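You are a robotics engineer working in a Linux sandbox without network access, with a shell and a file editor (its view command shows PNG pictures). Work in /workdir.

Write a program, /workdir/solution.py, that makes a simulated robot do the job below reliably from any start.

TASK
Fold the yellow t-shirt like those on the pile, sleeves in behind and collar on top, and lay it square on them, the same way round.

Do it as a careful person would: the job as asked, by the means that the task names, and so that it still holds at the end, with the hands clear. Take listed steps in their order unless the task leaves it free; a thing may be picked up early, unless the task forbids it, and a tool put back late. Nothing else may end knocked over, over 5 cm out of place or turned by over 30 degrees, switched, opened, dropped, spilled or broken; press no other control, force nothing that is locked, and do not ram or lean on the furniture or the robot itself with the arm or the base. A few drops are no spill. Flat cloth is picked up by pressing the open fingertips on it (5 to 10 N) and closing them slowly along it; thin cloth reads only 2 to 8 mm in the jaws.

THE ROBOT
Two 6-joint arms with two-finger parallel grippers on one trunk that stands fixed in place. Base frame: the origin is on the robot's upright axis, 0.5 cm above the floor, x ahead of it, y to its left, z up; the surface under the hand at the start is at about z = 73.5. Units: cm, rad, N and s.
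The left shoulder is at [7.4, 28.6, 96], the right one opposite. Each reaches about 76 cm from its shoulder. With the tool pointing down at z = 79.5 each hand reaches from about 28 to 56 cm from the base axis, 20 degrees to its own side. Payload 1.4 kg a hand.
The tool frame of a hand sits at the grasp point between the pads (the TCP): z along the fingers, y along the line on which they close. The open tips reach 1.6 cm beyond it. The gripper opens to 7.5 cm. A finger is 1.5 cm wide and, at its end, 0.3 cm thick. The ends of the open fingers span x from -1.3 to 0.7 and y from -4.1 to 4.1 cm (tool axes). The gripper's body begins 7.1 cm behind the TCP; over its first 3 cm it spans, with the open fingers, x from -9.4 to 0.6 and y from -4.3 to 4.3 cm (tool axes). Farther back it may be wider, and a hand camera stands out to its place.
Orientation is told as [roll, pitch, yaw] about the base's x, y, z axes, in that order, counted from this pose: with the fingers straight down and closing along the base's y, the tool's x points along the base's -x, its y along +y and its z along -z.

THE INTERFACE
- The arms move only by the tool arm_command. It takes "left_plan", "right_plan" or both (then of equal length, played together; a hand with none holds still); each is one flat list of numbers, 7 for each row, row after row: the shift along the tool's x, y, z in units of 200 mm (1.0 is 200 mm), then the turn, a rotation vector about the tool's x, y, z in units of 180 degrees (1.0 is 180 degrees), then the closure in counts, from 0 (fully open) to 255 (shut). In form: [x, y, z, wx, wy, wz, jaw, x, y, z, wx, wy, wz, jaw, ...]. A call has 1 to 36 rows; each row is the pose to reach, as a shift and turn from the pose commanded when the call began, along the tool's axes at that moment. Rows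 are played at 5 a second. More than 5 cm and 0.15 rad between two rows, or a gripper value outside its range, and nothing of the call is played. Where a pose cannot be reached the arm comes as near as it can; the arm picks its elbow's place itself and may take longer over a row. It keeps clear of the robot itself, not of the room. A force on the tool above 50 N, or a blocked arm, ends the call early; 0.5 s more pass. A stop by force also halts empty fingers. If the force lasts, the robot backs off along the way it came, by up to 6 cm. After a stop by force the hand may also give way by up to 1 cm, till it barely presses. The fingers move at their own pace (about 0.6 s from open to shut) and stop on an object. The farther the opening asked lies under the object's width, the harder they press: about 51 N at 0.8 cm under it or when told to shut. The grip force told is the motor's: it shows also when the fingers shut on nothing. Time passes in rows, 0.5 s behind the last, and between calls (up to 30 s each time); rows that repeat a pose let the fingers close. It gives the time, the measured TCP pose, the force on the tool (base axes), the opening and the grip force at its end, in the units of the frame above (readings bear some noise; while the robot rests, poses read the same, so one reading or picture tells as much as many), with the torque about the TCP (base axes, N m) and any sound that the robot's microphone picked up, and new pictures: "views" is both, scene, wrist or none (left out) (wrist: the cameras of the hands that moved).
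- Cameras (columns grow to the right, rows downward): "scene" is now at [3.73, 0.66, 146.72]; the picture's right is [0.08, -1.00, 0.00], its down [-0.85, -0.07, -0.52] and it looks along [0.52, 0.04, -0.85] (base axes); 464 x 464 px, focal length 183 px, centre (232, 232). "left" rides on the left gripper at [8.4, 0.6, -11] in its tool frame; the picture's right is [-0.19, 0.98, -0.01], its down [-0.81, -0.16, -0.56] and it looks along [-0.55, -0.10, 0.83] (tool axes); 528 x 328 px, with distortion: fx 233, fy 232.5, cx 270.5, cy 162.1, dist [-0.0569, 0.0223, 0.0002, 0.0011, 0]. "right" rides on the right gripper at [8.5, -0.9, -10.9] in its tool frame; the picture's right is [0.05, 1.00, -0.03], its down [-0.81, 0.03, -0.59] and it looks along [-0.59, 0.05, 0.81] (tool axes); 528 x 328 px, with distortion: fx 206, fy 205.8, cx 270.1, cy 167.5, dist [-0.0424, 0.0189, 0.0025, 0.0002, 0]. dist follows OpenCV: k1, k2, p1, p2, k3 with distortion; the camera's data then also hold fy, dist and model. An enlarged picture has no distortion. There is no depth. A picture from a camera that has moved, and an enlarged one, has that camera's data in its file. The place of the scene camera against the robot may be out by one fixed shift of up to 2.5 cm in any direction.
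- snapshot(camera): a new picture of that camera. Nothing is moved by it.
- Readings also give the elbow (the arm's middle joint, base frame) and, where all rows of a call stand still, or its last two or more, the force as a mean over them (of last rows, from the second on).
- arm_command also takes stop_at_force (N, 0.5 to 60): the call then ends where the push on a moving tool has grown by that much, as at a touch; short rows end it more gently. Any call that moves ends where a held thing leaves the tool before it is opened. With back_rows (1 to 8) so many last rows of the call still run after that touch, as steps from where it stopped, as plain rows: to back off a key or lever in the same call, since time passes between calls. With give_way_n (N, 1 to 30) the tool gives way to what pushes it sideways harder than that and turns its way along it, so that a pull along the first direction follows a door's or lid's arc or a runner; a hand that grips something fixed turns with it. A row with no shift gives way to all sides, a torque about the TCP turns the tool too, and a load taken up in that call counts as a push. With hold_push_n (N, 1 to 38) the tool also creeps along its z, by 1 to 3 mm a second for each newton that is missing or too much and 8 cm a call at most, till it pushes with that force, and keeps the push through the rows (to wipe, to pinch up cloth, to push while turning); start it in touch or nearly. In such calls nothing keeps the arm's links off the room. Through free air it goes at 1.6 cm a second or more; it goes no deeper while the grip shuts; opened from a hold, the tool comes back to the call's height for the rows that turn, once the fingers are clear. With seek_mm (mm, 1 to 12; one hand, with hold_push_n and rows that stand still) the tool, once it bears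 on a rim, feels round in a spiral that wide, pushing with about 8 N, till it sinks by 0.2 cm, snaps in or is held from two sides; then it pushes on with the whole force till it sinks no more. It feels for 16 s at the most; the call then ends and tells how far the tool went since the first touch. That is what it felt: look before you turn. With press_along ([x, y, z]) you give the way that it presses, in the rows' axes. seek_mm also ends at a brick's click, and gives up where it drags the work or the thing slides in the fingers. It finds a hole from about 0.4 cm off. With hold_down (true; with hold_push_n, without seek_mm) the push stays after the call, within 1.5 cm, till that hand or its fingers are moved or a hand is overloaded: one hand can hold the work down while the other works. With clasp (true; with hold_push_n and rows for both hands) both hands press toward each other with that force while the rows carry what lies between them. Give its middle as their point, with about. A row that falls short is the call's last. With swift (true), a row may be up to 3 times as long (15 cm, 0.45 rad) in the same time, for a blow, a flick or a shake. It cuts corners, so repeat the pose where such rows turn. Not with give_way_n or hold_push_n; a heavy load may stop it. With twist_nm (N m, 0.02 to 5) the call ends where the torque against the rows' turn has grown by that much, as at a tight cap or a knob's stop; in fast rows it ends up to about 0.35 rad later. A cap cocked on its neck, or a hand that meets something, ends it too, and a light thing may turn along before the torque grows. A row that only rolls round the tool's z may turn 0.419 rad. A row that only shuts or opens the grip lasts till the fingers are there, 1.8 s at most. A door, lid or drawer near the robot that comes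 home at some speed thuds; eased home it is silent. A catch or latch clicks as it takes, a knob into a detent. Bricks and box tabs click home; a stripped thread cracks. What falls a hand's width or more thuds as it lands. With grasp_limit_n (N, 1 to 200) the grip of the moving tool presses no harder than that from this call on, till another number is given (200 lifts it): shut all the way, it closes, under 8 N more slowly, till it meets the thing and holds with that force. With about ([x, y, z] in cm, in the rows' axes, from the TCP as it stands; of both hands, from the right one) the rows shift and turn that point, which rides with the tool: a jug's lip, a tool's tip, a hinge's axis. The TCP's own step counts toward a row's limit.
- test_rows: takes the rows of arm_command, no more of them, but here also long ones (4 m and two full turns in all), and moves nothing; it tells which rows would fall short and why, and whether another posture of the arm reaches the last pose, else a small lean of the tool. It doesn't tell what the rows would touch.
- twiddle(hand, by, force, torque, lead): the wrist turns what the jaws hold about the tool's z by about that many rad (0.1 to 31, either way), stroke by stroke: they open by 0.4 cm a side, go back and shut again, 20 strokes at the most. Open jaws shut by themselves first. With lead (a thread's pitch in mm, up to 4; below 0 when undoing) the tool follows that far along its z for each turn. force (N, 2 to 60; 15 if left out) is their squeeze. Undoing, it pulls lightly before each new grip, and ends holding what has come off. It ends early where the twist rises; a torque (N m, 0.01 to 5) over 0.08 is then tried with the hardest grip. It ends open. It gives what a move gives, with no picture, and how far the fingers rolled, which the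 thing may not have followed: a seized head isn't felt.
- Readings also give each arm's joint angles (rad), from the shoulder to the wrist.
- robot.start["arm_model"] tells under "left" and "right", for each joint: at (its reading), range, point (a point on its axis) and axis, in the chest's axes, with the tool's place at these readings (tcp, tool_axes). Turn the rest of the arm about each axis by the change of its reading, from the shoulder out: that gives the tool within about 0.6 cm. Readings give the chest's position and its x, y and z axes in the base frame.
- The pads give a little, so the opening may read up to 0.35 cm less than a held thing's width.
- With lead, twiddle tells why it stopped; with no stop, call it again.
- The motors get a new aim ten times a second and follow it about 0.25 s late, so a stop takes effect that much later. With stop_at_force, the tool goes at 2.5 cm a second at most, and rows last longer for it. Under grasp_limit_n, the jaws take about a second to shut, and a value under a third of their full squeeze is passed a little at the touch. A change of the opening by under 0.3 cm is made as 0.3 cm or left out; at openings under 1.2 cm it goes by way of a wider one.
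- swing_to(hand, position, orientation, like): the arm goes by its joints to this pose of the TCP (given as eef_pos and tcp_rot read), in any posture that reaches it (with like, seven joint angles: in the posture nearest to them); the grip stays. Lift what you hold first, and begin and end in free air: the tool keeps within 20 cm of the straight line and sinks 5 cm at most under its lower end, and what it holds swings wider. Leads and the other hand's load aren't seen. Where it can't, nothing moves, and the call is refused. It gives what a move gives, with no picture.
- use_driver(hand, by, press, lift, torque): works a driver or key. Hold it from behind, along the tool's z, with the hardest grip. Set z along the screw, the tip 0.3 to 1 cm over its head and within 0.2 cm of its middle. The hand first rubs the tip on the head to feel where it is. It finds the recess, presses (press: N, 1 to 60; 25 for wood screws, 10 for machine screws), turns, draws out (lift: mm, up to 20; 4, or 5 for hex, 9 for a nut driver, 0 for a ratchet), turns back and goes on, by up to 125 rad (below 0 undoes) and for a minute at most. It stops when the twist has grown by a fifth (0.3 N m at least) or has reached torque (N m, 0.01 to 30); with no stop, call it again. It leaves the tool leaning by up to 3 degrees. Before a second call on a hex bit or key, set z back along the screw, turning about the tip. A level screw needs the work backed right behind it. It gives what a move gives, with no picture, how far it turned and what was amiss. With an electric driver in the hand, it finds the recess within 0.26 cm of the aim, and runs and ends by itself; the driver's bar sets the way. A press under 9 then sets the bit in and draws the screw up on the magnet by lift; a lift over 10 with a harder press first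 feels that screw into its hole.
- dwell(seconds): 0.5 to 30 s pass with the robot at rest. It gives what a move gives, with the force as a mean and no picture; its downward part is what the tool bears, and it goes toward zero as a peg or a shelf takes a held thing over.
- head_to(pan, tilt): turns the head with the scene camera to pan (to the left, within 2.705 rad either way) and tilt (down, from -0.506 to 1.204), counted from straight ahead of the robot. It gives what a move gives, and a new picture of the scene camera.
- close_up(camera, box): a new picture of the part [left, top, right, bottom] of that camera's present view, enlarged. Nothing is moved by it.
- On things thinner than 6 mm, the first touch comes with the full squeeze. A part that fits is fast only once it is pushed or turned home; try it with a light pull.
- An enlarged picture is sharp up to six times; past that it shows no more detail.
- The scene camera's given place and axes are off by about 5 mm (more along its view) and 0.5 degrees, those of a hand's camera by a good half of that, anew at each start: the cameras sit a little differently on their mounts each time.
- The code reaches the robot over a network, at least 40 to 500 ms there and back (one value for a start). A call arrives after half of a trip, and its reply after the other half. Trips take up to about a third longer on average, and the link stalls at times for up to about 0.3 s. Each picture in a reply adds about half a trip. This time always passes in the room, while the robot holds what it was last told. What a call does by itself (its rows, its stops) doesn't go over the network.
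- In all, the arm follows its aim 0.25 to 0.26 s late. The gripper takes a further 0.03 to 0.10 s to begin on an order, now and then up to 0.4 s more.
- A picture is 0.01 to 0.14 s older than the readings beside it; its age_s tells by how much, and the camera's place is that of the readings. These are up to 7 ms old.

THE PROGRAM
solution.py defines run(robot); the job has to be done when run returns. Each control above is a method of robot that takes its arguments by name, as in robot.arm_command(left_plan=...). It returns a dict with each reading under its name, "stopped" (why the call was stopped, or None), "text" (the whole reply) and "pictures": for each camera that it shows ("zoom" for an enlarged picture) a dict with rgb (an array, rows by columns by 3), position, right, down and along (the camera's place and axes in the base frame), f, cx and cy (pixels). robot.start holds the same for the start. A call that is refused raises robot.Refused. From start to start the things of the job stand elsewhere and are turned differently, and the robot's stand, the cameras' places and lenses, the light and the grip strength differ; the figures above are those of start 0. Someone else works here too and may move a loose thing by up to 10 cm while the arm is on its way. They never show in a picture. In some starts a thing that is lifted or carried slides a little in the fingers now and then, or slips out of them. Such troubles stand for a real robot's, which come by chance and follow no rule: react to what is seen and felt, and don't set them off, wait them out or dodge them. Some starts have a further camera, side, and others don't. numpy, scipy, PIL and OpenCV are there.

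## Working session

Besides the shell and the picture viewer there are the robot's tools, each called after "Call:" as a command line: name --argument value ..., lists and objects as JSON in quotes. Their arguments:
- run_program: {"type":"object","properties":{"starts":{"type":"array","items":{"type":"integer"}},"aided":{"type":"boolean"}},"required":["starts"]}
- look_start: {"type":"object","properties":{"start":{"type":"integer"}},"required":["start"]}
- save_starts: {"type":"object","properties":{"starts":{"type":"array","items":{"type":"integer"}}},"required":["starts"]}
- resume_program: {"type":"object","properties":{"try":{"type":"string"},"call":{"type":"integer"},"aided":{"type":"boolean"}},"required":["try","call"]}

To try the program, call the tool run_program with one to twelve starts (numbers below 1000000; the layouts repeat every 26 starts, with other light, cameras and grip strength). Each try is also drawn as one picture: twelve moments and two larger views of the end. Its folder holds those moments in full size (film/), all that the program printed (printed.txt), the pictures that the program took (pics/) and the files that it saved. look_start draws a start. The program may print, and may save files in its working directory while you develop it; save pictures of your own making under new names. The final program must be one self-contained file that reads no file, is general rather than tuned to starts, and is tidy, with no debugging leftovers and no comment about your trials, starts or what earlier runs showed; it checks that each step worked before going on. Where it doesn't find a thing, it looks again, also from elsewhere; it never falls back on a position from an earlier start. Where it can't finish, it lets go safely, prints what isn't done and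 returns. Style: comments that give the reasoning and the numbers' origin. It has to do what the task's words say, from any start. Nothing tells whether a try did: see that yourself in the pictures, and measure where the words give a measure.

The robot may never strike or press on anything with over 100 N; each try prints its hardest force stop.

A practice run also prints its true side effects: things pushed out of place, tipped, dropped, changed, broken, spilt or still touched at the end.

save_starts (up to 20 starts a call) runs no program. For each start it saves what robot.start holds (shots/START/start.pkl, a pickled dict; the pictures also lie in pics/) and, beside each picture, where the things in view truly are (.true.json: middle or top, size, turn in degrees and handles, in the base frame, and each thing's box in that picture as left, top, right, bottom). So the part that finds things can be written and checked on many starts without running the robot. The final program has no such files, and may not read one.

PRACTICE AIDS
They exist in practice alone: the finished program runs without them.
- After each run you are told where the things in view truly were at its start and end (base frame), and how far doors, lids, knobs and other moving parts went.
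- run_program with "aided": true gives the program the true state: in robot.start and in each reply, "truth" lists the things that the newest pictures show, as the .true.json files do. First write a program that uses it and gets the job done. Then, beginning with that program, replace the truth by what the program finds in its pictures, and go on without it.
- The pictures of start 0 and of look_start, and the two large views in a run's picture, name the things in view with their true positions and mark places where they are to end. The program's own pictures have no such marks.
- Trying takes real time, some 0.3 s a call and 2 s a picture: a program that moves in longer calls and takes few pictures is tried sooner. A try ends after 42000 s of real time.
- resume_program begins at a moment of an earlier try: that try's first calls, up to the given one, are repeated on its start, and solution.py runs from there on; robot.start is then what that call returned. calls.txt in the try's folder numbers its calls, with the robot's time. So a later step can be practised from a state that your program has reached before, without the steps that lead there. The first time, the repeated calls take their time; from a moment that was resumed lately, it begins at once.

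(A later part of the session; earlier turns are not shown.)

```bash
cd /workdir/dev; cat s3.py
```

```text
# ---------------------------------------------------------------- handling cloth

class Handler(Hands):
    """Looks at cloth, slides it, pinches it and folds it.  A spot is a point with the tool's axes for it."""

    table = 73.5  # as stated; calibration finds the true height

    def above(self, x, y, height):
        return np.array([x, y, self.table + height])

    def aside(self, hand):
        self.go({hand: (self.above(32, 34 * SIDE[hand], 24), tool(-.6 * SIDE[hand], .2), OPEN)})

    def survey(self, middle, height):
        """The plan of the shirt near a point, from the sides and from the front."""
        for _ in range(3):
            x, y = np.clip(middle[:2], (36, -10), (54, 10))  # where both arms have room
            views = []
            for back, out, yaw, tilt in ((0, 20, -1.57, 0), (min(12, x - 28), 13, -.3, .1)):
                self.go({hand: (self.above(x - back, y + out * side, 22.5), tool(yaw * side, tilt), OPEN)
                         for hand, side in SIDE.items()})
                views += [self.look(hand) for hand in HANDS]
            plan = Plan(views, self.above(*middle[:2], height), 36)
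            if plan.area > 150 and np.linalg.norm(plan.inside.mean(0) - plan.middle) < 9:
                return plan
            middle = plan.inside.mean(0) if plan.area > 50 else np.array([44, 0]) - .5 * (middle[:2] - np.array([44, 0]))
        raise Failed('the shirt is not to be seen')

    def circle(self, middle, height, garment):
        """The plan of a folded garment, from three sides with the right hand."""
        middle, arm, views = self.above(*middle[:2], height), self.arm['right'], []
        for yaw in arm.bearing(middle) + np.array([1.6, 0, -1.6]) * np.copysign(1, arm.twist(*arm.wish[:2])):
            self.go({'right': (Frame(middle, yaw).at(-4, 0, 19), tool(yaw, -.05), OPEN)})
            views.append(self.look('right'))
        return Plan(views, middle, 22, garment)

    def check_unmoved(self, plan, hands, radius=10):
        for hand in hands:
            view = self.look(hand); log('  change', plan.change(view, self.where(hand)[0], radius))  #dbg
            if plan.change(self.look(hand), self.where(hand)[0], radius) > 15:
                raise Again(f'the {plan.garment} has moved')

    def set_down(self, plan, spots, opening):
        """Press the open fingertips on each hand's spot; returns the spots at the height felt."""
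        self.go({hand: (point + UP * 7, turn, opening) for hand, (point, turn) in spots.items()})
        self.move({hand: [(point + UP * 3, turn, opening)] for hand, (point, turn) in spots.items()}, 1.8)
        self.check_unmoved(plan, spots)
        # Friction leaves the joints some millimetres short of their aim, as the readings show.
        spots = {hand: (point + (point - self.where(hand)[0]) * [.6, .6, 0], turn) for hand, (point, turn) in spots.items()}
        self.move({hand: [(*spot, opening), (*spot, opening, 6)] for hand, spot in spots.items()}, 1)
        return {hand: (np.r_[point[:2], self.where(hand)[0][2]], turn) for hand, (point, turn) in spots.items()}

    def pinch(self, plan, spots, outward, opening, least=.12, thickness=0.):
        """Gather cloth until the jaws read at least `least`.

        One finger holds the cloth down on the spot while the other comes in from `outward`, so the garment is not
        dragged; with no such direction both close on the spot.
        """
        # The outer finger is set lower, to reach the table while the other stands on the cloth.
        spots = {hand: (point, rot(np.cross(UP, outward) * thickness / opening) @ turn) for hand, (point, turn) in spots.items()}
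        for attempt in range(3):
            down = self.set_down(plan, {hand: (point + outward * opening / 2, turn) for hand, (point, turn) in spots.items()}, opening)
            gaps = (*np.arange(opening, 1.2, -.6), 0)
            self.move({hand: [(point + outward * (gap - opening) / 2, turn, gap, 8 + attempt) for gap in gaps]
                       for hand, (point, turn) in down.items()})
            spots = {hand: (point - outward * .4, turn) for hand, (point, turn) in spots.items()
                     if self.gap(hand) < (least if attempt < 2 else HELD)}
            if not spots:
                return
            log('RETRY', {h: int(100 * self.gap(h)) for h in spots})  #dbg
            self.move({hand: [(down[hand][0] + UP * z, down[hand][1], opening) for z in (.3, 4)] for hand in spots}, 1)
            opening = min(opening + .9, OPEN)
        raise Again('the fingers do not catch the cloth')

    def haul(self, ways, pace=2.):
        """Move with cloth in the jaws."""
        self.move(ways, pace)
        if min(map(self.gap, ways)) < HELD:
            raise Again('the cloth slipped out of the fingers')

    def let_go(self):
        """Bring down what the hands hold, open them and lift them clear."""
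        holding = {hand: arm.wish[:2] for hand, arm in self.arm.items() if HELD < self.gap(hand) < 1.5}
        self.move({hand: [(np.minimum(tip, self.above(*tip[:2], 7)), turn, 0)] for hand, (tip, turn) in holding.items()}, 2)
        low = {hand: arm.wish[:2] for hand, arm in self.arm.items() if arm.wish[0][2] < self.table + 12}
        self.move({hand: [(tip + UP * z, turn, max(self.gap(hand), 4)) for z in (1, 10)] for hand, (tip, turn) in low.items()}, 2)

    def slide(self, plan, start, goal, holds, force):
        """Slide what lies in one frame to another under the open fingertips.

        holds: hand -> (its place in the frame, the tool's yaw half way, its tilt at first and at last).
        """
        swing = wrap(goal.yaw - start.yaw)
        parts = np.linspace(0, 1, 17)
        ways = {hand: [(start.toward(goal, part).at(*place), tool(yaw + swing * (part - .5), np.interp(part, (0, 1), tilts)))
                       for part in parts] for hand, (place, yaw, *tilts) in holds.items()}
        down = self.set_down(plan, {hand: way[0] for hand, way in ways.items()}, OPEN)
        self.move({hand: [(np.r_[point[:2], down[hand][0][2]], turn, OPEN, force) for point, turn in way]
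                   for hand, way in ways.items()}, 2.5)
        self.move({hand: [(way[-1][0] + [0, out * SIDE[hand], z], way[-1][1], OPEN) for out, z in ((0, 3), (3, 9))]
                   for hand, way in ways.items()})

    def pat(self, spots, openings, force):
        """Press on each hand's spots in turn, opening the fingers there; this cloth keeps a crease that is pressed in."""
        first, last = openings
        self.go({hand: (row[0][0] + UP * 7, row[0][1], first) for hand, row in spots.items()})
        pats = ((4, first, 0), (0, first, force), *((0, gap, force) for gap in np.arange(last, first - .1, -1.2)[::-1]), (4, last, 0))
        self.move({hand: [(point + UP * z, turn, gap, press) for point, turn in row for z, gap, press in pats]
                   + [(row[-1][0] + UP * 8, row[-1][1], last)] for hand, row in spots.items()}, 1.7)

    def fold_over(self, spots, ends, heights, dip=0.):
        """Carry the pinched edge over in an arc, let it go, and stroke what the jaws had gathered flat."""
        arcs, strokes = {}, {}
        for hand, (point, turn) in spots.items():
            span = ends[hand] - point
            ahead = span * [1, 1, 0] / np.linalg.norm(span[:2])
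            arcs[hand] = [(point + span * (1 - np.cos(a)) / 2 + UP * heights[hand] * np.sin(a),
                           rot(np.cross(ahead, UP) * .1 * a) @ turn, 0) for a in np.linspace(0, np.pi, 11)[1:]]
            strokes[hand] = [(ends[hand] + ahead * far + UP * z, arcs[hand][-1][1], 2.5) for far, z in ((.5, .3 - dip), (5, .5 - dip), (5, 8))]
        self.haul(arcs)
        for hand in spots: keep(self, 'over_' + hand, self.look(hand).rgb)  #dbg
        self.move(strokes, 2)


# ---------------------------------------------------------------- the job

class Job(Handler):
    """The steps of the job.  Each begins with the latest plan of the shirt and ends with a new one."""

    def work(self):
        for step in (self.calibrate, self.find_pile, self.turn_sideways, self.turn_over, self.fold_second_side,
                     self.crease_sides, self.fold_in_half, self.lay_on_pile, self.smooth, self.check_result):
            for attempt in range(4):
                try:
                    step()
                    break
                except Again as trouble:
                    log('AGAIN', step.__name__, trouble)  #dbg
                    if attempt == 3:
                        raise Failed(f'{step.__name__.replace("_", " ")}: {trouble}')
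                    self.let_go()
                    if step != self.calibrate:
                        self.plan = self.survey(self.plan.inside.mean(0), self.plan.middle[2] - self.table)

    def calibrate(self):
        """Find the flat shirt, the table's height and the arms' errors."""
        # x, y to the hand's own side, height, yaw, tilt, roll: all round the shirt, so that every joint turns.
        tour = [(33, 20, 20, -.8, .2, 0), (42, 17, 20, -1.57, 0, 0), (54, 12, 17, -2, .1, 0),
                (48, -5, 14, -1.4, 0, 0), (44, -14, 15, .8, 0, 0), (32, -8, 13, .5, .2, 0),
                (31, 2, 22, 0, .3, 0), (44, 4, 18, 0, 0, 0), (34, 14, 14, 0, .1, -.4)]
        views = []
        for hand, other in (HANDS, HANDS[::-1]):
            self.aside(other)
            side = SIDE[hand]
            for x, y, height, yaw, tilt, roll in tour:
                self.move({hand: [(self.above(x, y * side, height), tool(yaw * side, tilt, roll * side), OPEN)]})
                views.append(self.look(hand))
        views = [view for view in views if len(view.outline()) > 30]
        if len(views) < 12:
            raise Again('the shirt is not to be seen')
        errors, shirt, self.cut, misses = adjust(views, self.table)
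        log('SHIRT', shirt.origin, np.degrees(shirt.yaw), self.cut.length, self.cut.side, misses, [np.degrees(e[:6]) for e in errors])  #dbg
        if np.percentile(misses, 80) > 1.5:  # pixels; a shirt that lay still fits within half of one
            raise Again('the pictures of the shirt do not agree')
        self.table = shirt.origin[2] - .3
        for hand, error in zip(HANDS, errors):
            self.arm[hand].correct(error)
        self.plan = Plan(views, shirt.at(self.cut.length / 2), 36)

    def find_pile(self, near=None):
        """Find the pile's place, size and way round, to the right of the shirt."""
        self.aside('left')
        for shift in (0, 0, 7, -4):
            if near is None:
                views = []
                for x, y, yaw in ((36 + shift, -28, -1.3), (30 + shift, -42, -.5)):
                    self.go({'right': (self.above(x, y, 26), tool(yaw, .2), OPEN)})
                    views.append(self.look('right'))
                plan = Plan(views, self.above(40, -40, PILE_RIM), 35, 'pile', .4)
                if plan.area < 60:
                    continue
                near = plan.inside.mean(0)
            plan, near = self.circle(near, PILE_RIM, 'pile'), None
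            if plan.area < 150:
                continue
            block = min((Block(plan, yaw) for yaw in (0, .8)), key=lambda block: np.ptp(block.points[:, :2], axis=0).prod())
            scores, near = collar_scores(plan, block), block.frame.origin
            draw(self, 'pile', plan); log('PILE', near, np.degrees(block.frame.yaw), block.length, block.width, scores * 1000)  #dbg
            if np.linalg.norm(near - plan.middle) < 4 and scores.max() > 1.5 * np.sort(scores)[-2]:
                self.pile_plan, self.pile = plan, Block(plan, wrap(block.frame.yaw + scores.argmax() * np.pi / 2))
                self.fold = self.pile.width / 2 + .4  # the side folds' distance from the middle; a plan trims round rims
                return
        raise Failed('the pile and its collar are not to be made out')

    def turn_sideways(self):
        """Slide the shirt round, collar to the left: only then can both hands take the same side of it."""
        goal = Frame(self.above(46, 2, .3), np.radians(80))
        for _ in range(3):
            self.shirt = self.cut.place(self.plan.edge(), np.arange(0, 2 * np.pi, np.pi / 4))
            middle = Frame(self.shirt.at(self.cut.length / 2), self.shirt.yaw)
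            if middle.near(goal, 5, .35):
                return
            self.slide(self.plan, middle, goal, {'left': ((10, 10), -.3, .3, .1), 'right': ((-12, -6), .4, 0, .2)}, 5)
            self.plan = self.survey(goal.origin, .4)
        raise Failed('the shirt does not slide round')

    def turn_over(self):
        """Lift the shirt by the near side's fold line, so that this side drops behind, and lay it face down."""
        self.turn_sideways()
        shirt, line = self.shirt, self.fold + 2.2  # the ridge in the jaws later falls inward by its height
        stations = {'left': self.cut.length - 4.8, 'right': 2.5}
        spots = {hand: (shirt.at(u, line), inward(hand, shirt.yaw - np.pi / 2, .2)) for hand, u in stations.items()}
        draw(self, 'turned', self.plan, [s[0] for s in spots.values()]); mark(self, 'turned')  #dbg
        self.pinch(self.plan, spots, 0 * UP, 5, least=.28)  # front and back together; the front alone reads 0.2
        lay = Frame(self.above(60, -17, 0), np.pi / 2)

        def way(*points, gap=0):
            return {hand: [(lay.at(u, back, z), rot(lay.u * -lean) @ inward(hand, 0, .2), gap) for back, z, lean in points]
                    for hand, u in stations.items()}

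        # It touches down close to the robot and is drawn out a little farther than it hangs, which lays it taut.
        hang = line + self.cut.half[:, 1].max() - 3.3
        self.haul({hand: [(point + UP * 3, turn, 0)] for hand, (point, turn) in spots.items()})
        self.haul(way((22, 15, .2), (24, 26, .45), (28, hang + 4, .6), (37, hang + 4, .6)), 3)
        self.robot.dwell(seconds=1)  # for the swing to die down
        self.haul(way((34, hang, .6), (29, .89 * hang, .55), (21, .72 * hang, .5), (13, 15, .4), (6, 7, .35),
                      (2.5, 3, .35), (0, 1.3, .35)), 2.2)
        self.move(way((0, 1.7, .4), (-1, 4, .4), (-1, 10, .4), gap=3.3), 2.2)
        self.plan = self.survey(lay.at(self.cut.length / 2, 16), .4)
        self.shirt = Frame(lay.at(0, line, .3), lay.yaw)

    def fold_second_side(self):
        """Fold the near side over onto the back, by its cuff and its hem corner."""
        edge = self.plan.edge()
        across = self.shirt.local(edge)[:, 1]
        shirt = self.cut.place(edge[across > np.percentile(across, 10) + 3], [self.shirt.yaw], self.shirt)  # without the fold
        local = shirt.local(self.plan.inside)
        out = local @ [.3, 1, 0]
        cuff = local[out > out.max() - 1.5].mean(0)
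        grips = {'left': (cuff[0] - .5, cuff[1] - 2.5), 'right': (2.5, reach(local, 1, 1, 2.5) - 2.8)}
        spots = {hand: (shirt.at(*grip), inward(hand, shirt.yaw - np.pi / 2, .2)) for hand, grip in grips.items()}
        draw(self, 'laid', self.plan, [s[0] for s in spots.values()] + [shirt.at(*c) for c in self.cut.corners]); mark(self, 'laid')  #dbg
        self.pinch(self.plan, spots, shirt.v, 4.2)
        # The new fold runs beside the first.  The grips go to their mirror images in it, short by what the round
        # fold takes up and the stroke adds; the cuff also a little up, which leaves the shoulder its corner.
        places = np.linspace(3, self.cut.length - 8, 9)
        line = np.poly1d(np.polyfit(places, [reach(local, 1, -1, u) + self.pile.width + .3 for u in places], 1))
        extra = {'left': (1.3, 3, 1.6), 'right': (0, 1.8, 1.6)}
        ends = {hand: shirt.at(*np.add((u, 2 * line(u) - v, shirt.local(self.where(hand)[0])[2]), extra[hand]))
                for hand, (u, v) in grips.items()}
        self.fold_over(spots, ends, {hand: .55 * max(v - line(u), 3) for hand, (u, v) in grips.items()})
        self.plan = self.survey(shirt.at(self.cut.length / 2), .5)
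        draw(self, 'strip', self.plan); mark(self, 'strip')  #dbg
        local = shirt.local(self.plan.inside); log('EDGES', np.array([reach(local, 1, s, u) for s in (-1, 1) for u in (3, 18, 34)]))  #dbg
        strip = Block(self.plan, shirt.yaw)
        if np.ptp(strip.points[:, 1]) > 2 * self.fold + 4.5:
            raise Again('the side does not stay folded')
        self.shirt = strip.frame

    def crease_sides(self):
        """Press both side folds flat, so that they stay shut when the shirt is lifted."""
        strip = Block(self.plan, self.plan.long_way(self.shirt.yaw))
        spots = {hand: [] for hand in HANDS}
        for edge in (1, -1):
            for far in (8.6, 12.4)[::edge]:
                for hand, side in SIDE.items():
                    point = strip.frame.at(far * side, reach(strip.points, 1, edge, far * side) - edge * 1.4)
                    spots[hand].append((point, tool(strip.frame.yaw - np.pi / 2, .15 - .15 * edge)))
        self.pat(spots, (OPEN, OPEN), 8)
        self.plan = self.survey(strip.frame.origin, .5)
        draw(self, 'creased', self.plan); mark(self, 'creased'); log('WIDTH', strip.width, Block(self.plan, strip.frame.yaw).width)  #dbg

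    def turn_lengthwise(self):
        """Slide the strip round, hem toward the robot, so that the hands can take a corner each."""
        goal = Frame(self.above(45.8, 0, .5), -.05)
        for _ in range(3):
            self.shirt = Block(self.plan, self.plan.long_way(self.shirt.yaw)).frame
            if self.shirt.near(goal, 2.5, .2):
                return
            # The cloth trails the fingers a little.  The hands end in line, so each keeps to its side and leans out.
            self.slide(self.plan, self.shirt, Frame(goal.at(-.8), goal.yaw - .05),
                       {'left': ((10, 4.5, .5), -.3, .2, .45), 'right': ((-9, -4.5, .3), -.05, .3, -.4)}, 4)
            self.shirt = goal
            self.plan = self.survey(goal.origin, .5)
        raise Failed('the folded strip does not slide round')

    def fold_in_half(self):
        """Fold the hem up onto the back of the collar, which shuts the sleeves in."""
        self.turn_lengthwise()
        strip = Block(self.plan, self.shirt.yaw)
        frame, spots, ends = strip.frame, {}, {}
        neck = reach(strip.points, 0, 1, 0)
        hem, shoulders = ([reach(strip.points, 1, side, u) for side in SIDE.values()] for u in (3 - strip.length / 2, neck - 5))
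        for (hand, side), edge in zip(SIDE.items(), hem):
            v = edge - side * 2
            spots[hand] = frame.at(reach(strip.points, 0, -1, v) + 2.8, v), inward(hand, frame.yaw, .45)
            # Short of the neck by what the jaws hold and the stroke adds; spread, to keep the hem taut.
            ends[hand] = frame.at(neck - 4.3, v + side * .7 + np.mean(shoulders) - np.mean(hem), 3)
        draw(self, 'strip2', self.plan, [s[0] for s in spots.values()]); mark(self, 'strip2')  #dbg
        self.pinch(self.plan, spots, -frame.u, 4.5, thickness=.4)
        self.fold_over(spots, ends, dict.fromkeys(HANDS, 8), 1.5)
        self.plan = self.survey(frame.at(8), 1)
        peek(self, 'bundlez', frame.at(10), 16); draw(self, 'bundle', self.plan); mark(self, 'bundle')  #dbg
        bundle = Block(self.plan, frame.yaw)
        if bundle.length > .8 * strip.length:
            raise Again('the hem did not come over')
        if True:
            self.aside('left')
            self.pat({'right': [(bundle.frame.at(1.8 - bundle.length / 2, v), tool(bundle.frame.yaw)) for v in (3.2, 0, -3.2)]}, (OPEN, OPEN), 6)
            self.plan = self.survey(bundle.frame.origin, 1)

    def lay_on_pile(self):
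        """Take the bundle by the middle of its fold, turn it round as it hangs and lay it down from the collar on.

        Only the right hand reaches the pile, and a bundle that is dragged onto it would ruck the top shirt.
        """
        self.find_pile(self.pile.frame.origin)
        bundle, arm = Block(self.plan, self.shirt.yaw), self.arm['right']
        log('BUNDLE', bundle.length, bundle.width, np.degrees(bundle.frame.yaw))  #dbg
        grip = reach(bundle.points, 0, -1, 0) + [3.2, 4.2][VAR % 2]  # deep enough to catch the sleeves, which else swing out
        hang = bundle.points[:, 0].max() - grip
        here, there = Frame(bundle.frame.at(grip), bundle.frame.yaw), Frame(self.pile.frame.at(grip - .3), self.pile.frame.yaw)
        # Of the two ways to hold the tool, the one that keeps the wrist nearer its middle at both ends.
        quarter = min((np.pi / 2, -np.pi / 2), key=lambda quarter: max(abs(frame.yaw + sign * quarter - arm.bearing(frame.origin))
                                                                       for frame, sign in ((here, 1), (there, -1))))
        self.pinch(self.plan, {'right': (here.origin, tool(here.yaw + quarter))}, -here.u, [5.4, 6.4][VAR % 2], least=.25, thickness=.6)
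        log('GRIP', here.local(self.where('right')[0]), int(100 * self.gap('right')), quarter, there.yaw)  #dbg
        held = rot([0, .1, 0]) @ here.axes.T @ self.where('right')[1]
        swing = there.yaw - here.yaw - 2 * quarter
        across = [(here.at(3, 0, hang + 5) * (1 - part) + there.at(hang + 3, 0, hang + 3) * part,
                   rot(UP * swing * part) @ here.axes @ held, 0) for part in np.linspace(0, 1, 7)]

        def lay(frame, turn):
            def pose(back, z, gap=0):
                return frame.at(back, 0, z), rot(frame.v * np.interp(back, (2, hang), (-.6, 0))) @ turn, gap

            # The collar lands just beyond its place and the hand goes round it in a quarter circle.
            arc = [(hang + 3, hang + 1)] + [(hang * (1 - np.sin(a)), 2 + (hang - 3) * np.cos(a)) for a in np.linspace(0, [1.57, 1.28][VAR // 2 % 2], 7)]
            self.haul({'right': [pose(*point) for point in arc]}, 1.5)
            keep(self, 'down', self.look('right').rgb)  #dbg
            back, z = arc[-1]
            self.move({'right': [pose(*point) for point in ((back - .5, z, 3), (-3, z + .5, 5), (-4.5, z + 2, 5), (-4.5, 11, 5))]}, 2)

        self.haul({'right': [(here.at(back, 0, z), here.axes @ held, 0) for back, z in ((0, 3), (3, .6 * hang))] + across[:1]})
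        self.haul({'right': across[1:4]}, 2.5)  #dbg
        p = across[3][0]; self.go({'left': (self.above(p[0], p[1] + 24, 14), tool(-1.57, .8), OPEN)}); keep(self, 'hang', self.look('left').rgb); mark(self, 'hang'); self.aside('left')  #dbg
        self.haul({'right': across[4:]}, 2.5)
        self.robot.dwell(seconds=.5)
        try:
            self.check_unmoved(self.pile_plan, ['right'], 30)
        except Again:
            self.haul({'right': across[::-1]}, 2.5)
            lay(Frame(here.at(-hang), here.yaw), across[0][1])
            raise
        lay(there, across[-1][1])

    def smooth(self):
        """Press out what the jaws and the hanging left in the top of the shirt."""
        plan = self.circle(self.pile.frame.origin, PILE_RIM + 1.5, 'shirt')
        draw(self, 'unpatted', plan); mark(self, 'unpatted')  #dbg
        frame = Block(plan, self.pile.frame.yaw).frame
        turn = min((tool(frame.yaw), tool(frame.yaw + np.pi)), key=lambda turn: abs(self.arm['right'].twist(frame.origin, turn)))
        self.pat({'right': [(frame.at(u, v, -.5), turn) for u, v in ((4, 0), (-1, 0), (-6, 0), (-6.5, 2.7), (-2, 2.7), (-2, -2.7), (-6.5, -2.7))]}, (5, OPEN), 3)

    def check_result(self):
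        """Measure the shirt on the pile against the task's limits."""
        plan = self.circle(self.pile.frame.origin, PILE_RIM + 1.5, 'shirt')
        if plan.area < 150:
            raise Failed('the shirt is not on the pile')
        bundle = Block(plan, self.pile.frame.yaw)
        g = self.pile.frame; draw(self, 'placed', plan, [g.at(a * self.pile.length / 2, b * self.pile.width / 2) for a in (-1, 0, 1) for b in (-1, 0, 1)]); mark(self, 'placed')  #dbg
        log('PLACED', bundle.length, bundle.width, g.local(bundle.frame.origin)[:2], np.degrees(bundle.frame.yaw - g.yaw))  #dbg
        excess = np.abs([bundle.length - self.pile.length, bundle.width - self.pile.width])
        edges = np.abs(self.pile.frame.local(bundle.frame.origin)[:2]) + excess / 2
        if max(*excess, *edges) > 2.5:
            raise Failed(f'the shirt lies on the pile, but is out by {excess.max():.1f} cm in size and {edges.max():.1f} cm at an edge')
```

```bash
cd /workdir/dev; cat s1.py s2.py
```

```text
"""Fold the yellow t-shirt like those on the pile and lay it on them.

Lengths are in cm, angles in rad, forces in N.  Places on the shirt are (u, v):
u from the hem toward the collar, v to the left of that direction.
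"""
import re

import cv2
import numpy as np
from scipy import ndimage
from scipy.optimize import least_squares

HANDS = ('left', 'right')
SIDE = {'left': 1, 'right': -1}
UP = np.array([0., 0., 1.])
TIP = np.array([-.3, 0., 1.6])  # the middle between the fingertips, in the tool's axes
OPEN = 7.5
HELD = .05  # empty jaws read 0, one layer of the shirt 0.1, a ridge of it 0.2
PILE_RIM = 3.  # the height at which the upper of two folded shirts is widest


class Failed(Exception):
    """A step did not work and could not be made good."""


class Again(Failed):
    """A step did not work, but may after a new look."""


# ---------------------------------------------------------------- geometry

def rot(vector):
    return cv2.Rodrigues(np.asarray(vector, float))[0]


def rotvec(matrix):
    return cv2.Rodrigues(matrix)[0].ravel()


def wrap(angle):
    return (angle + np.pi) % (2 * np.pi) - np.pi


def tool(yaw, tilt=0., roll=0.):
    """The tool's axes; a positive tilt leans the fingertips toward the yaw's direction."""
    return rot([0, 0, yaw]) @ rot([0, -tilt, 0]) @ rot([roll, 0, 0]) @ np.diag([-1., 1., -1.])


def inward(hand, ahead, tilt):
    """Jaws that close along `ahead`, the wrist leaning out to its own side and so clear of the other hand."""
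    return tool(ahead - SIDE[hand] * np.pi / 2, tilt)


def off_body(tip, turn, opening):
    """This pose, shifted and leant forward as far as it takes to stay off the robot's front."""
    front = 17.5  # the plate that the arms stand on reaches to x = 16 and z = 90
    tip = np.r_[max(tip[0], front + 1 + opening / 2), tip[1:]]
    # The ends of the gripper's rail and the back of its camera, from the fingertips.
    corners = np.array([(x, y, -10) for x in (-9, 1) for y in (-7, 7)] + [(11, y, -12.6) for y in (-2.5, 2.5)])
    for lean in np.arange(0, 1, .02):
        x, _, z = (tip + corners @ (rot([0, lean, 0]) @ turn).T).T
        if np.all(x + np.maximum(z - 93, 0) > front):
            break
    return tip, rot([0, lean, 0]) @ turn


def read_pose(reading, hand):
    roll, pitch, yaw = reading[hand + '_tcp_rot']
    return np.array(reading[hand + '_eef_pos'], float), tool(yaw, -pitch, roll)


def steps(was, then, pace, turn_pace):
    """Even steps from one (place, axes, numbers...) of each hand to the next."""
    turns = {hand: rotvec(was[hand][1].T @ then[hand][1]) for hand in was}
    count = 1 + int(max(max(np.linalg.norm(then[hand][0] - was[hand][0]) / pace, np.linalg.norm(turns[hand]) / turn_pace)
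                        for hand in was))
    for t in np.arange(1, count + 1) / count:
        yield {hand: tuple(a @ rot(turns[hand] * t) if np.ndim(a) == 2 else a + (b - a) * t
                           for a, b in zip(was[hand], then[hand])) for hand in was}


class Frame:
    """A level frame: its origin, and the direction of its u axis."""

    def __init__(self, origin, yaw):
        self.origin, self.yaw = np.array(origin, float), yaw
        self.axes = rot(UP * yaw)
        self.u, self.v = self.axes[:, 0], self.axes[:, 1]

    def at(self, u, v=0., z=0.):
        return self.origin + self.axes @ [u, v, z]

    def local(self, points):
        return (points - self.origin) @ self.axes

    def toward(self, other, part):
        return Frame(self.origin + part * (other.origin - self.origin), self.yaw + part * wrap(other.yaw - self.yaw))

    def near(self, other, distance, angle):
        return np.linalg.norm((other.origin - self.origin)[:2]) < distance and abs(wrap(other.yaw - self.yaw)) < angle


# ---------------------------------------------------------------- the arms

class Arm:
    """One arm's kinematics, with what calibration finds wrong in its readings."""

    STIFFNESS = 100. * np.array([80, 80, 80, 20, 10, 10])  # N cm/rad: a push's force over the joints' lag
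    # Kept off the joints' stops; the elbow farther, as a straight arm cannot press or give way.
    MARGIN = np.array([.05, .05, .42, .06, .05, .06])

    def __init__(self, start, hand):
        model = start['arm_model'][hand]
        self.hand = hand
        self.real = [i for i, (low, high) in enumerate(model['range']) if high > low]
        self.home, self.range, points, axes = (np.array(model[key], float)[self.real]
                                               for key in ('at', 'range', 'point', 'axis'))
        chest, turn = np.array(start['chest position']), np.array(start['chest axes'])
        self.points = points @ turn + chest
        self.axes = axes @ turn / np.linalg.norm(axes, axis=1)[:, None]
        self.tcp = np.array(model['tcp']) @ turn + chest
        self.tool_axes = rot(rotvec((np.array(model['tool_axes']) @ turn).T @ tool(0))) @ tool(0)
        self.error = np.zeros(15)  # the joints' zeros (6), the base's shift (3), the camera's shift and turn (6)
        self.margin = self.MARGIN + [0, 0, 0, .2, 0, 0]  # wider while the wrist's zero is unknown
        self.rest(start, start[hand + '_opening'])

    def correct(self, error):
        self.error, self.margin = error, self.MARGIN
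        self.wish = (*self.fingertips(self.guess), *self.wish[2:])

    def rest(self, reading, opening):
        """Go on from where the arm stands."""
        self.guess = self.angles(reading)
        self.aim = (*read_pose(reading, self.hand), opening)  # the last command, from which the rows count
        self.wish = (*self.fingertips(self.guess), opening, 0.)  # what that command was to bring about

    def angles(self, reading):
        return np.array(reading[self.hand + '_joint angles'])[self.real]

    def bearing(self, point):
        x, y, _ = point - self.points[0]
        return np.arctan2(y, x)

    def twist(self, point, turn):
        """About how far the wrist is rolled from the middle of its range in this pose."""
        return wrap(np.arctan2(-turn[0, 1], turn[1, 1]) - self.bearing(point))

    def chain(self, angles):
        """The TCP, the tool's axes and the Jacobian at the fingertips."""
        turn, shift, points, axes = np.eye(3), np.zeros(3), [], []
        for point, axis, angle in zip(self.points, self.axes, angles - self.home):
            points.append(turn @ point + shift)
            axes.append(turn @ axis)
            turn = turn @ rot(axis * angle)
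            shift = points[-1] - turn @ point
        tcp, turn, axes = turn @ self.tcp + shift, turn @ self.tool_axes, np.array(axes)
        return tcp, turn, np.hstack([np.cross(axes, tcp + turn @ TIP - points), axes]).T

    def fingertips(self, angles):
        """Where the fingertips truly are at these readings, and the tool's true axes."""
        tcp, turn, _ = self.chain(angles + self.error[:6])
        return tcp + turn @ TIP + self.error[6:9], turn

    def solve(self, tip, turn, press=0.):
        """Joint readings that put the fingertips at `tip`, leaning the tool only as far as reach demands."""
        zero = self.error[:6]
        low = self.range[:, 0] - np.minimum(zero, 0) + self.margin  # the stops bind readings and true angles alike
        high = self.range[:, 1] - np.maximum(zero, 0) - self.margin
        weight = np.diag([1, 1, 1, 3, 3, 3])  # a lean of 1 rad weighs as much as a miss of 3 cm

        def miss(angles):
            at, now = self.fingertips(angles)
            return weight @ np.r_[at - tip, rotvec(now @ turn.T)]

        fit = least_squares(miss, np.clip(self.guess, low + .01, high - .01), lambda angles: weight @ self.chain(angles + zero)[2],
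                            bounds=(low, high), xtol=1e-4, ftol=1e-3, gtol=1e-3, max_nfev=60)
        if np.linalg.norm(fit.fun[:3]) > 1.5:
            raise Failed(f'the {self.hand} hand cannot reach {np.round(tip)}')
        self.guess = fit.x
        return fit.x - press * fit.jac[2] / self.STIFFNESS  # soft joints press by being aimed past the touch

    def aim_for(self, wish):
        tip, turn, opening, press = self.wish = wish
        return (*self.chain(self.solve(*off_body(tip, turn, opening), press))[:2], opening)


class Hands:
    """Moves the fingertips in true (calibrated) coordinates."""

    def __init__(self, robot):
        self.robot = robot
        self.reading = dict(robot.start)
        self.arm = {hand: Arm(robot.start, hand) for hand in HANDS}

    def where(self, hand):
        return self.arm[hand].fingertips(self.arm[hand].angles(self.reading))

    def gap(self, hand):
        return self.reading[hand + '_opening']

    def move(self, ways, pace=4.5):
        """Follow, for each hand, equally many (tip, axes, opening[, press]), at `pace` cm a row at the most."""
        aims = []
        for stage in zip(*ways.values()):
            was = {hand: self.arm[hand].wish for hand in ways}
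            for wishes in steps(was, {hand: (*wish, 0.)[:4] for hand, wish in zip(ways, stage)}, pace, .135):
                aims.append({hand: self.arm[hand].aim_for(wishes[hand]) for hand in ways})
        shortfalls = 0
        while aims:
            rows = [{hand: self.arm[hand].aim for hand in ways}]
            for aim in aims:
                rows += steps(rows[-1], aim, 4.95, .148)  # the limits of a row
            played = rows[1:37]
            reply = self.play(played)
            short = re.search(r'out of reach.*?row (\d+)', reply['text'])  # such a row is the call's last
            if short:
                played, shortfalls = played[:int(short[1])], shortfalls + 1
            if reply['stopped'] or shortfalls > 6:
                for hand in ways:
                    self.arm[hand].rest(reply, played[0][hand][2])
                raise Again(f'a move ended early: {reply["stopped"] or "out of reach"}')
            for hand, aim in played[-1].items():
                self.arm[hand].aim = aim
            aims = rows[1 + len(played):]

    def go(self, poses):
        """Travel through free air, turning each wrist the way that stays inside its range."""
        ways = {}
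        for hand, pose in poses.items():
            arm = self.arm[hand]
            twists = [arm.twist(*end[:2]) for end in (arm.wish, pose)]
            middle = (arm.wish[0] + pose[0]) / 2
            turn = arm.wish[1] @ rot(rotvec(arm.wish[1].T @ pose[1]) / 2)
            ways[hand] = [(middle, turn if np.ptp(twists) < 2 else tool(arm.bearing(middle) + np.mean(twists), .1), pose[2]), pose]
        self.move(ways)

    def play(self, rows):
        plans = {}
        for hand in rows[0]:
            origin, axes, _ = self.arm[hand].aim
            plans[hand + '_plan'] = [float(x) for tcp, turn, opening in (row[hand] for row in rows) for x in (
                *(tcp - origin) @ axes / 20, *rotvec(axes.T @ turn) / np.pi, np.clip(255 * (1 - opening / OPEN), 0, 255))]
        reply = self.robot.arm_command(**plans)
        self.reading.update(reply)
        return reply

    def look(self, hand):
        return View(self.robot.snapshot(camera=hand)['pictures'][hand], self.reading, self.arm[hand])


# ---------------------------------------------------------------- seeing

def largest(mask):
    labels, count = ndimage.label(mask)
    return labels == 1 + np.bincount(labels.ravel(), minlength=2)[1:].argmax()


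class View:
    """A picture of a hand's camera, with its pixels sorted by colour."""

    def __init__(self, picture, reading, arm):
        self.arm, self.angles = arm, arm.angles(reading)
        tcp, turn = read_pose(reading, arm.hand)
        self.mount = ((np.array(picture['position']) - tcp) @ turn,
                      turn.T @ np.array([picture[key] for key in ('right', 'down', 'along')]).T)
        self.lens = np.array([[picture['f'], 0, picture['cx'] - .5],
                              [0, picture.get('fy', picture['f']), picture['cy'] - .5], [0, 0, 1]])
        self.distortion = np.array(picture.get('dist', np.zeros(5)), float)
        self.rgb = np.asarray(picture['rgb'])
        gripper = self.gripper(reading[arm.hand + '_opening'])
        self.clear = ndimage.binary_erosion(~gripper, iterations=9, border_value=1)
        # Ratios of the channels do not mind shade, and the grey gripper gives the colour cast.
        logs = np.log(cv2.GaussianBlur(self.rgb.astype(np.float32), (0, 0), .8) + 4)
        red, yellow = (x - np.median(x[gripper]) for x in (logs[..., 0] - logs[..., 1], logs[..., 1] - logs[..., 2]))
        core = largest((yellow > .3) & (red < .35) & self.clear)  # the shirt reads over 0.4, wood 0.2, the table below 0
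        level = np.median(yellow[core]) if core.any() else 1.
        printed = (red > .35) & (red + yellow > .45)  # the red print on the chest
        self.shirt = (yellow > .52 * level) & (red < .35) | printed
        self.pile = (yellow - red > .15) & (red < -.24) & (yellow < .15)  # the teal shirt on top
        self.shade = logs[..., 1]

    def gripper(self, opening):
        """The pixels of the fingers and the gripper's body, from their stated measures."""
        finger = [(x, opening / 2 + y, z) for z, xs, ys in ((1.8, (-1.5, .9), (0, .5)), (-7.1, (-9.4, .9), (-.2, 2.6)))
                  for x in xs for y in ys]
        body = [(x, y, z) for x in (-9.4, .6) for y in (-6, 6) for z in (-6.4, -10)]
        mask = np.zeros(self.rgb.shape[:2], np.uint8)
        for corners in (np.array(finger), np.array(finger) * [1, -1, 1], np.array(body)):
            pixels, seen = self.pixels((corners - self.mount[0]) @ self.mount[1])
            cv2.fillConvexPoly(mask, cv2.convexHull(np.int32(pixels[seen])), 1)
        return mask > 0

    def pixels(self, points):
        """Pixels of points given in the camera's axes, and which of them the lens model covers."""
        depth = np.maximum(points[..., 2], 1e-3)
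        x, y = (np.clip(points[..., i] / depth, -3, 3) for i in (0, 1))
        r = x * x + y * y
        k1, k2, p1, p2, k3 = self.distortion
        gain = 1 + r * (k1 + r * (k2 + r * k3))
        bent = np.stack([x * gain + 2 * p1 * x * y + p2 * (r + 2 * x * x),
                         y * gain + 2 * p2 * x * y + p1 * (r + 2 * y * y)], -1)
        return bent @ self.lens[:2, :2] + self.lens[:2, 2], r < 3.5

    def rays(self, pixels):
        flat = cv2.undistortPoints(np.float64(pixels).reshape(-1, 1, 2), self.lens, self.distortion)[:, 0]
        return np.c_[flat, np.ones(len(flat))]

    def camera(self, error=None):
        """The camera's true place and axes."""
        error = self.arm.error if error is None else error
        tcp, turn, _ = self.arm.chain(self.angles + error[:6])
        return tcp + error[6:9] + turn @ (self.mount[0] + error[9:12]), turn @ rot(error[12:]) @ self.mount[1]

    def sample(self, layer, points):
        """What a layer of this picture shows at a grid of points; 0 outside the picture."""
        place, axes = self.camera()
        pixels, seen = self.pixels((points - place) @ axes)
        pixels[~seen] = -9
        return cv2.remap(np.float32(layer), np.float32(pixels), None, cv2.INTER_LINEAR)

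    def outline(self):
        """Rays to the shirt's edge, as far as the picture shows it."""
        shirt = largest(ndimage.binary_opening(self.shirt & self.clear, iterations=2))
        if shirt.sum() < 2000:
            return np.zeros((0, 3))
        edge = max(cv2.findContours(np.uint8(shirt), cv2.RETR_EXTERNAL, cv2.CHAIN_APPROX_NONE)[0], key=len)[::4, 0]
        edge = edge[ndimage.binary_erosion(self.clear, iterations=3)[edge[:, 1], edge[:, 0]]]
        return self.rays(edge) if len(edge) else np.zeros((0, 3))


def on_level(camera, rays, height):
    """Where a camera's rays meet a level plane, and at what depth."""
    rays = rays @ camera[1].T
    depth = (height - camera[0][2]) / np.minimum(rays[:, 2], -.1)
    return camera[0] + rays * depth[:, None], depth


class Cut:
    """The outline of a t-shirt that lies flat."""

    # Half of it, as measured in a picture from above: hem corner, armpit, the cuff's two ends, top of the armhole,
    # foot, tip and dip of the collar.  Calibration fits its size and every corner anew.
    HALF = np.array([(0, 15.2), (23.3, 15.3), (21.9, 19), (30.5, 24.3), (35.7, 15.5), (39.1, 6.9), (40.4, 5.2), (39.3, 2.3)])

    def __init__(self, half=HALF):
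        self.half = half
        self.corners = np.r_[half, half[::-1] * [1, -1]]
        self.length, self.side = half[-1, 0], half[:2, 1].mean()

    def outside(self, points):
        """How far points (u, v) lie outside the outline; negative inside."""
        edges = np.roll(self.corners, -1, 0) - self.corners
        off = points[:, None, :2] - self.corners
        off -= np.clip((off * edges).sum(2) / (edges * edges).sum(1), 0, 1)[..., None] * edges
        nearest = (off * off).sum(2).argmin(1)
        off, edge = off[np.arange(len(points)), nearest], edges[nearest]
        return np.hypot(*off.T) * np.sign(edge[:, 0] * off[:, 1] - edge[:, 1] * off[:, 0])

    def place(self, points, yaws, guess=None):
        """The frame (origin mid-hem) in which this outline best fits the edge points, tried from several yaws."""
        fits = []
        for yaw in yaws:
            frame = guess or Frame(Frame(np.percentile(points, (10, 90), axis=0).mean(0), yaw).at(-self.length / 2), yaw)
            for reach in (8, 8, 4, 4, 2, 2, 1, 1, .5, .5):
                local = frame.local(points)
                miss = self.outside(local)
                du, dv = ((self.outside(local + step) - miss) / .01 for step in np.eye(3)[:2] * .01)
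                trust = (1 + (miss / reach) ** 2) ** -.5 * (np.hypot(du, dv) < 1.1)
                slope = np.c_[du, dv, dv * local[:, 0] - du * local[:, 1]]
                u, v, turn = np.linalg.lstsq(slope * trust[:, None], miss * trust, rcond=None)[0]
                frame = Frame(frame.at(u, v), frame.yaw + turn)
            fits.append((np.minimum(np.abs(self.outside(frame.local(points))), 4).mean(), frame))
        return min(fits, key=lambda fit: fit[0])[1]


def adjust(views, height):
    """Fit both arms' errors and the flat shirt's place, height and cut to its outline in all the views.

    The readings come from the motors and can be 10 degrees and 3 cm out; one shirt seen from many postures shows by
    how much.  Returns the two errors, the shirt's frame, its cut, and each view's median miss in pixels.
    """
    # What each unknown may be expected to be out by.  The wrist's joints are the loose ones; every view has some play.
    arm_spread = np.r_[[.02] * 3, .1, .06, .06, [2.5] * 3, [.25] * 3, [.005] * 3, 1.]
    shirt_spread = np.r_[20, 20, 1.5, .5, .05, [.3] * Cut.HALF.size]
    spread = np.r_[arm_spread, arm_spread, shirt_spread, [.005] * (6 * len(views))]
    shirt_part = 2 * len(arm_spread) + np.arange(len(shirt_spread))
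    outlines = [view.outline() for view in views]
    rough = np.concatenate([on_level(view.camera(), rays, height)[0] for view, rays in zip(views, outlines)])
    first = Cut().place(rough[::5], np.arange(0, 2 * np.pi, np.pi / 6))

    def shirt_of(x):
        return Frame(first.origin + x[:3], first.yaw + x[3]), Cut((Cut.HALF + x[5:].reshape(-1, 2)) * (1 + x[4]))

    def misses(view, rays, x):
        frame, cut = shirt_of(x[16:-6])
        points, depth = on_level(view.camera(x[:15] + np.r_[x[-6:], np.zeros(9)]), rays, frame.origin[2])
        return cut.outside(frame.local(points)) * view.lens[0, 0] / depth + x[15]  # x[15]: blur shifts the edge

    scaled = np.zeros(len(spread))
    for reach in (30, 20, 12, 8, 5, 3, 2, 1.5, 1, 1):  # pixels; what misses by more counts ever less
        normal, pull, left = 2 * np.eye(len(spread)), 2 * scaled, []
        for i, (view, rays) in enumerate(zip(views, outlines)):
            own = np.r_[16 * HANDS.index(view.arm.hand) + np.arange(16), shirt_part, shirt_part[-1] + 1 + 6 * i + np.arange(6)]
            x = (scaled * spread)[own]
            miss = misses(view, rays, x)
            slope = np.array([misses(view, rays, x + step) - miss for step in np.diag(spread[own] * 1e-5)]) / 1e-5
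            trust = (np.abs(slope).max(0) < 1e3) / (1 + (miss / reach) ** 2)
            normal[np.ix_(own, own)] += slope * trust @ slope.T
            pull[own] += slope * trust @ miss
            left.append(np.median(np.abs(miss)))
        scaled -= np.linalg.solve(normal, pull)
    found = scaled * spread
    return (found[:15], found[16:31]), *shirt_of(found[shirt_part]), np.array(left)


class Plan:
    """A level plane as several views show it, square by square, with the patch that one garment covers."""

    CELL = .15

    def __init__(self, views, middle, half, garment='shirt', agreement=.7):
        ticks = np.arange(half, -half, -self.CELL)
        self.views, self.middle, self.garment = views, middle, garment
        self.points = middle + np.dstack([*np.meshgrid(ticks, ticks, indexing='ij'), np.zeros((len(ticks),) * 2)])
        clear = [view.sample(view.clear, self.points) > .99 for view in views]
        votes = sum(view.sample(getattr(view, garment), self.points) * mask for view, mask in zip(views, clear))
        self.seen = np.any(clear, axis=0)
        # What stands above the plane falls elsewhere in each view, so the views must agree.
        self.patch = ndimage.binary_fill_holes(largest(ndimage.binary_opening(votes > agreement * sum(clear), iterations=2)))
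        self.inside = self.points[self.patch]
        self.area = len(self.inside) * self.CELL ** 2

    def edge(self):
        return self.points[self.patch & ~ndimage.binary_erosion(self.patch) & ndimage.binary_erosion(self.seen, iterations=3)][::3]

    def long_way(self, about):
        """The direction of the patch's length, of the two the one nearer to a given one."""
        x, y = np.linalg.eigh(np.cov(self.inside[:, :2].T))[1][:, 1]
        return about + wrap(2 * (np.arctan2(y, x) - about)) / 2

    def change(self, view, near, radius):
        """The area round a point in which a new view contradicts the patch, by more than parallax could."""
        points = self.points
        counts = (view.sample(view.clear, points) > .99) & self.seen & (np.linalg.norm((points - near)[..., :2], axis=2) < radius)
        garment = getattr(view, self.garment)
        gone = (ndimage.distance_transform_edt(self.patch, self.CELL) > 1.5) & (view.sample(garment | view.shirt, points) < .5)
        come = (ndimage.distance_transform_edt(~self.patch, self.CELL) > 2.5) & (view.sample(garment, points) > .5)
        return (counts & (gone | come)).sum() * self.CELL ** 2


def reach(points, axis, sign, across):
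    """How far a patch's points go along an axis (0: u, 1: v), one way, at a place on the other axis."""
    off = np.abs(points[:, 1 - axis] - across)
    return sign * (sign * points[off < off.min() + .3, axis]).max()


class Block:
    """The rectangle of a folded garment: its frame (origin in the middle), length and width."""

    def __init__(self, plan, yaw):
        points = plan.inside

        # Of the turns near the expected one, the right one makes the patch's profiles sharpest.
        def sharpness(turn):
            local = Frame(points.mean(0), turn).local(points[::3])
            return sum(np.square(np.histogram(local[:, i], np.arange(-40, 40, .47))[0], dtype=float).sum() for i in (0, 1))

        self.frame = Frame(points.mean(0), max(yaw + np.arange(-.6, .6, .013), key=sharpness))
        for _ in range(2):
            self.points = self.frame.local(points)
            sides = [self.border(1, sign) for sign in (-1, 1)]
            self.frame = Frame(self.frame.origin, self.frame.yaw + np.mean([np.polyfit(*side, 1)[0] for side in sides]))
        self.points = self.frame.local(points)
        ends = np.array([[np.median(self.border(axis, sign)[1]) for sign in (-1, 1)] for axis in (0, 1)])
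        self.frame = Frame(self.frame.at(*ends.mean(1)), self.frame.yaw)
        self.points = self.frame.local(points)
        self.length, self.width = ends[:, 1] - ends[:, 0] + plan.CELL

    def border(self, axis, sign):
        places = np.linspace(*np.percentile(self.points[:, 1 - axis], (10, 90)), 15)
        return places, np.array([reach(self.points, axis, sign, across) for across in places])


def collar_scores(plan, block):
    """For each side of a folded shirt, from +u to the left, how dark the arcs of a collar's seams show there."""
    angle, radius = np.meshgrid(np.linspace(-1, 1, 40), np.arange(2, 8, .1))
    scores = []
    for quarter, half in enumerate((block.length / 2, block.width / 2) * 2):
        frame = Frame(block.frame.at(0, 0, .7), block.frame.yaw + quarter * np.pi / 2)  # the top bulges over the rim
        arcs = frame.origin + np.dstack([half - radius * np.cos(angle), radius * np.sin(angle), 0 * angle]) @ frame.axes.T
        darkest = []
        for view in plan.views:
            shade, clear = (np.array([view.sample(layer, arcs + frame.v * v) for v in (-.5, 0, .5)])
                            for layer in (view.shade, view.clear & getattr(view, plan.garment)))
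            dips = ndimage.gaussian_filter1d(shade, 6, axis=1) - ndimage.gaussian_filter1d(shade, 1.5, axis=1)
            darkest.append(np.median(dips * (ndimage.minimum_filter1d(clear, 21, axis=1) > .5), axis=2).max())
        scores.append(np.mean(darkest))
    return np.array(scores)
```

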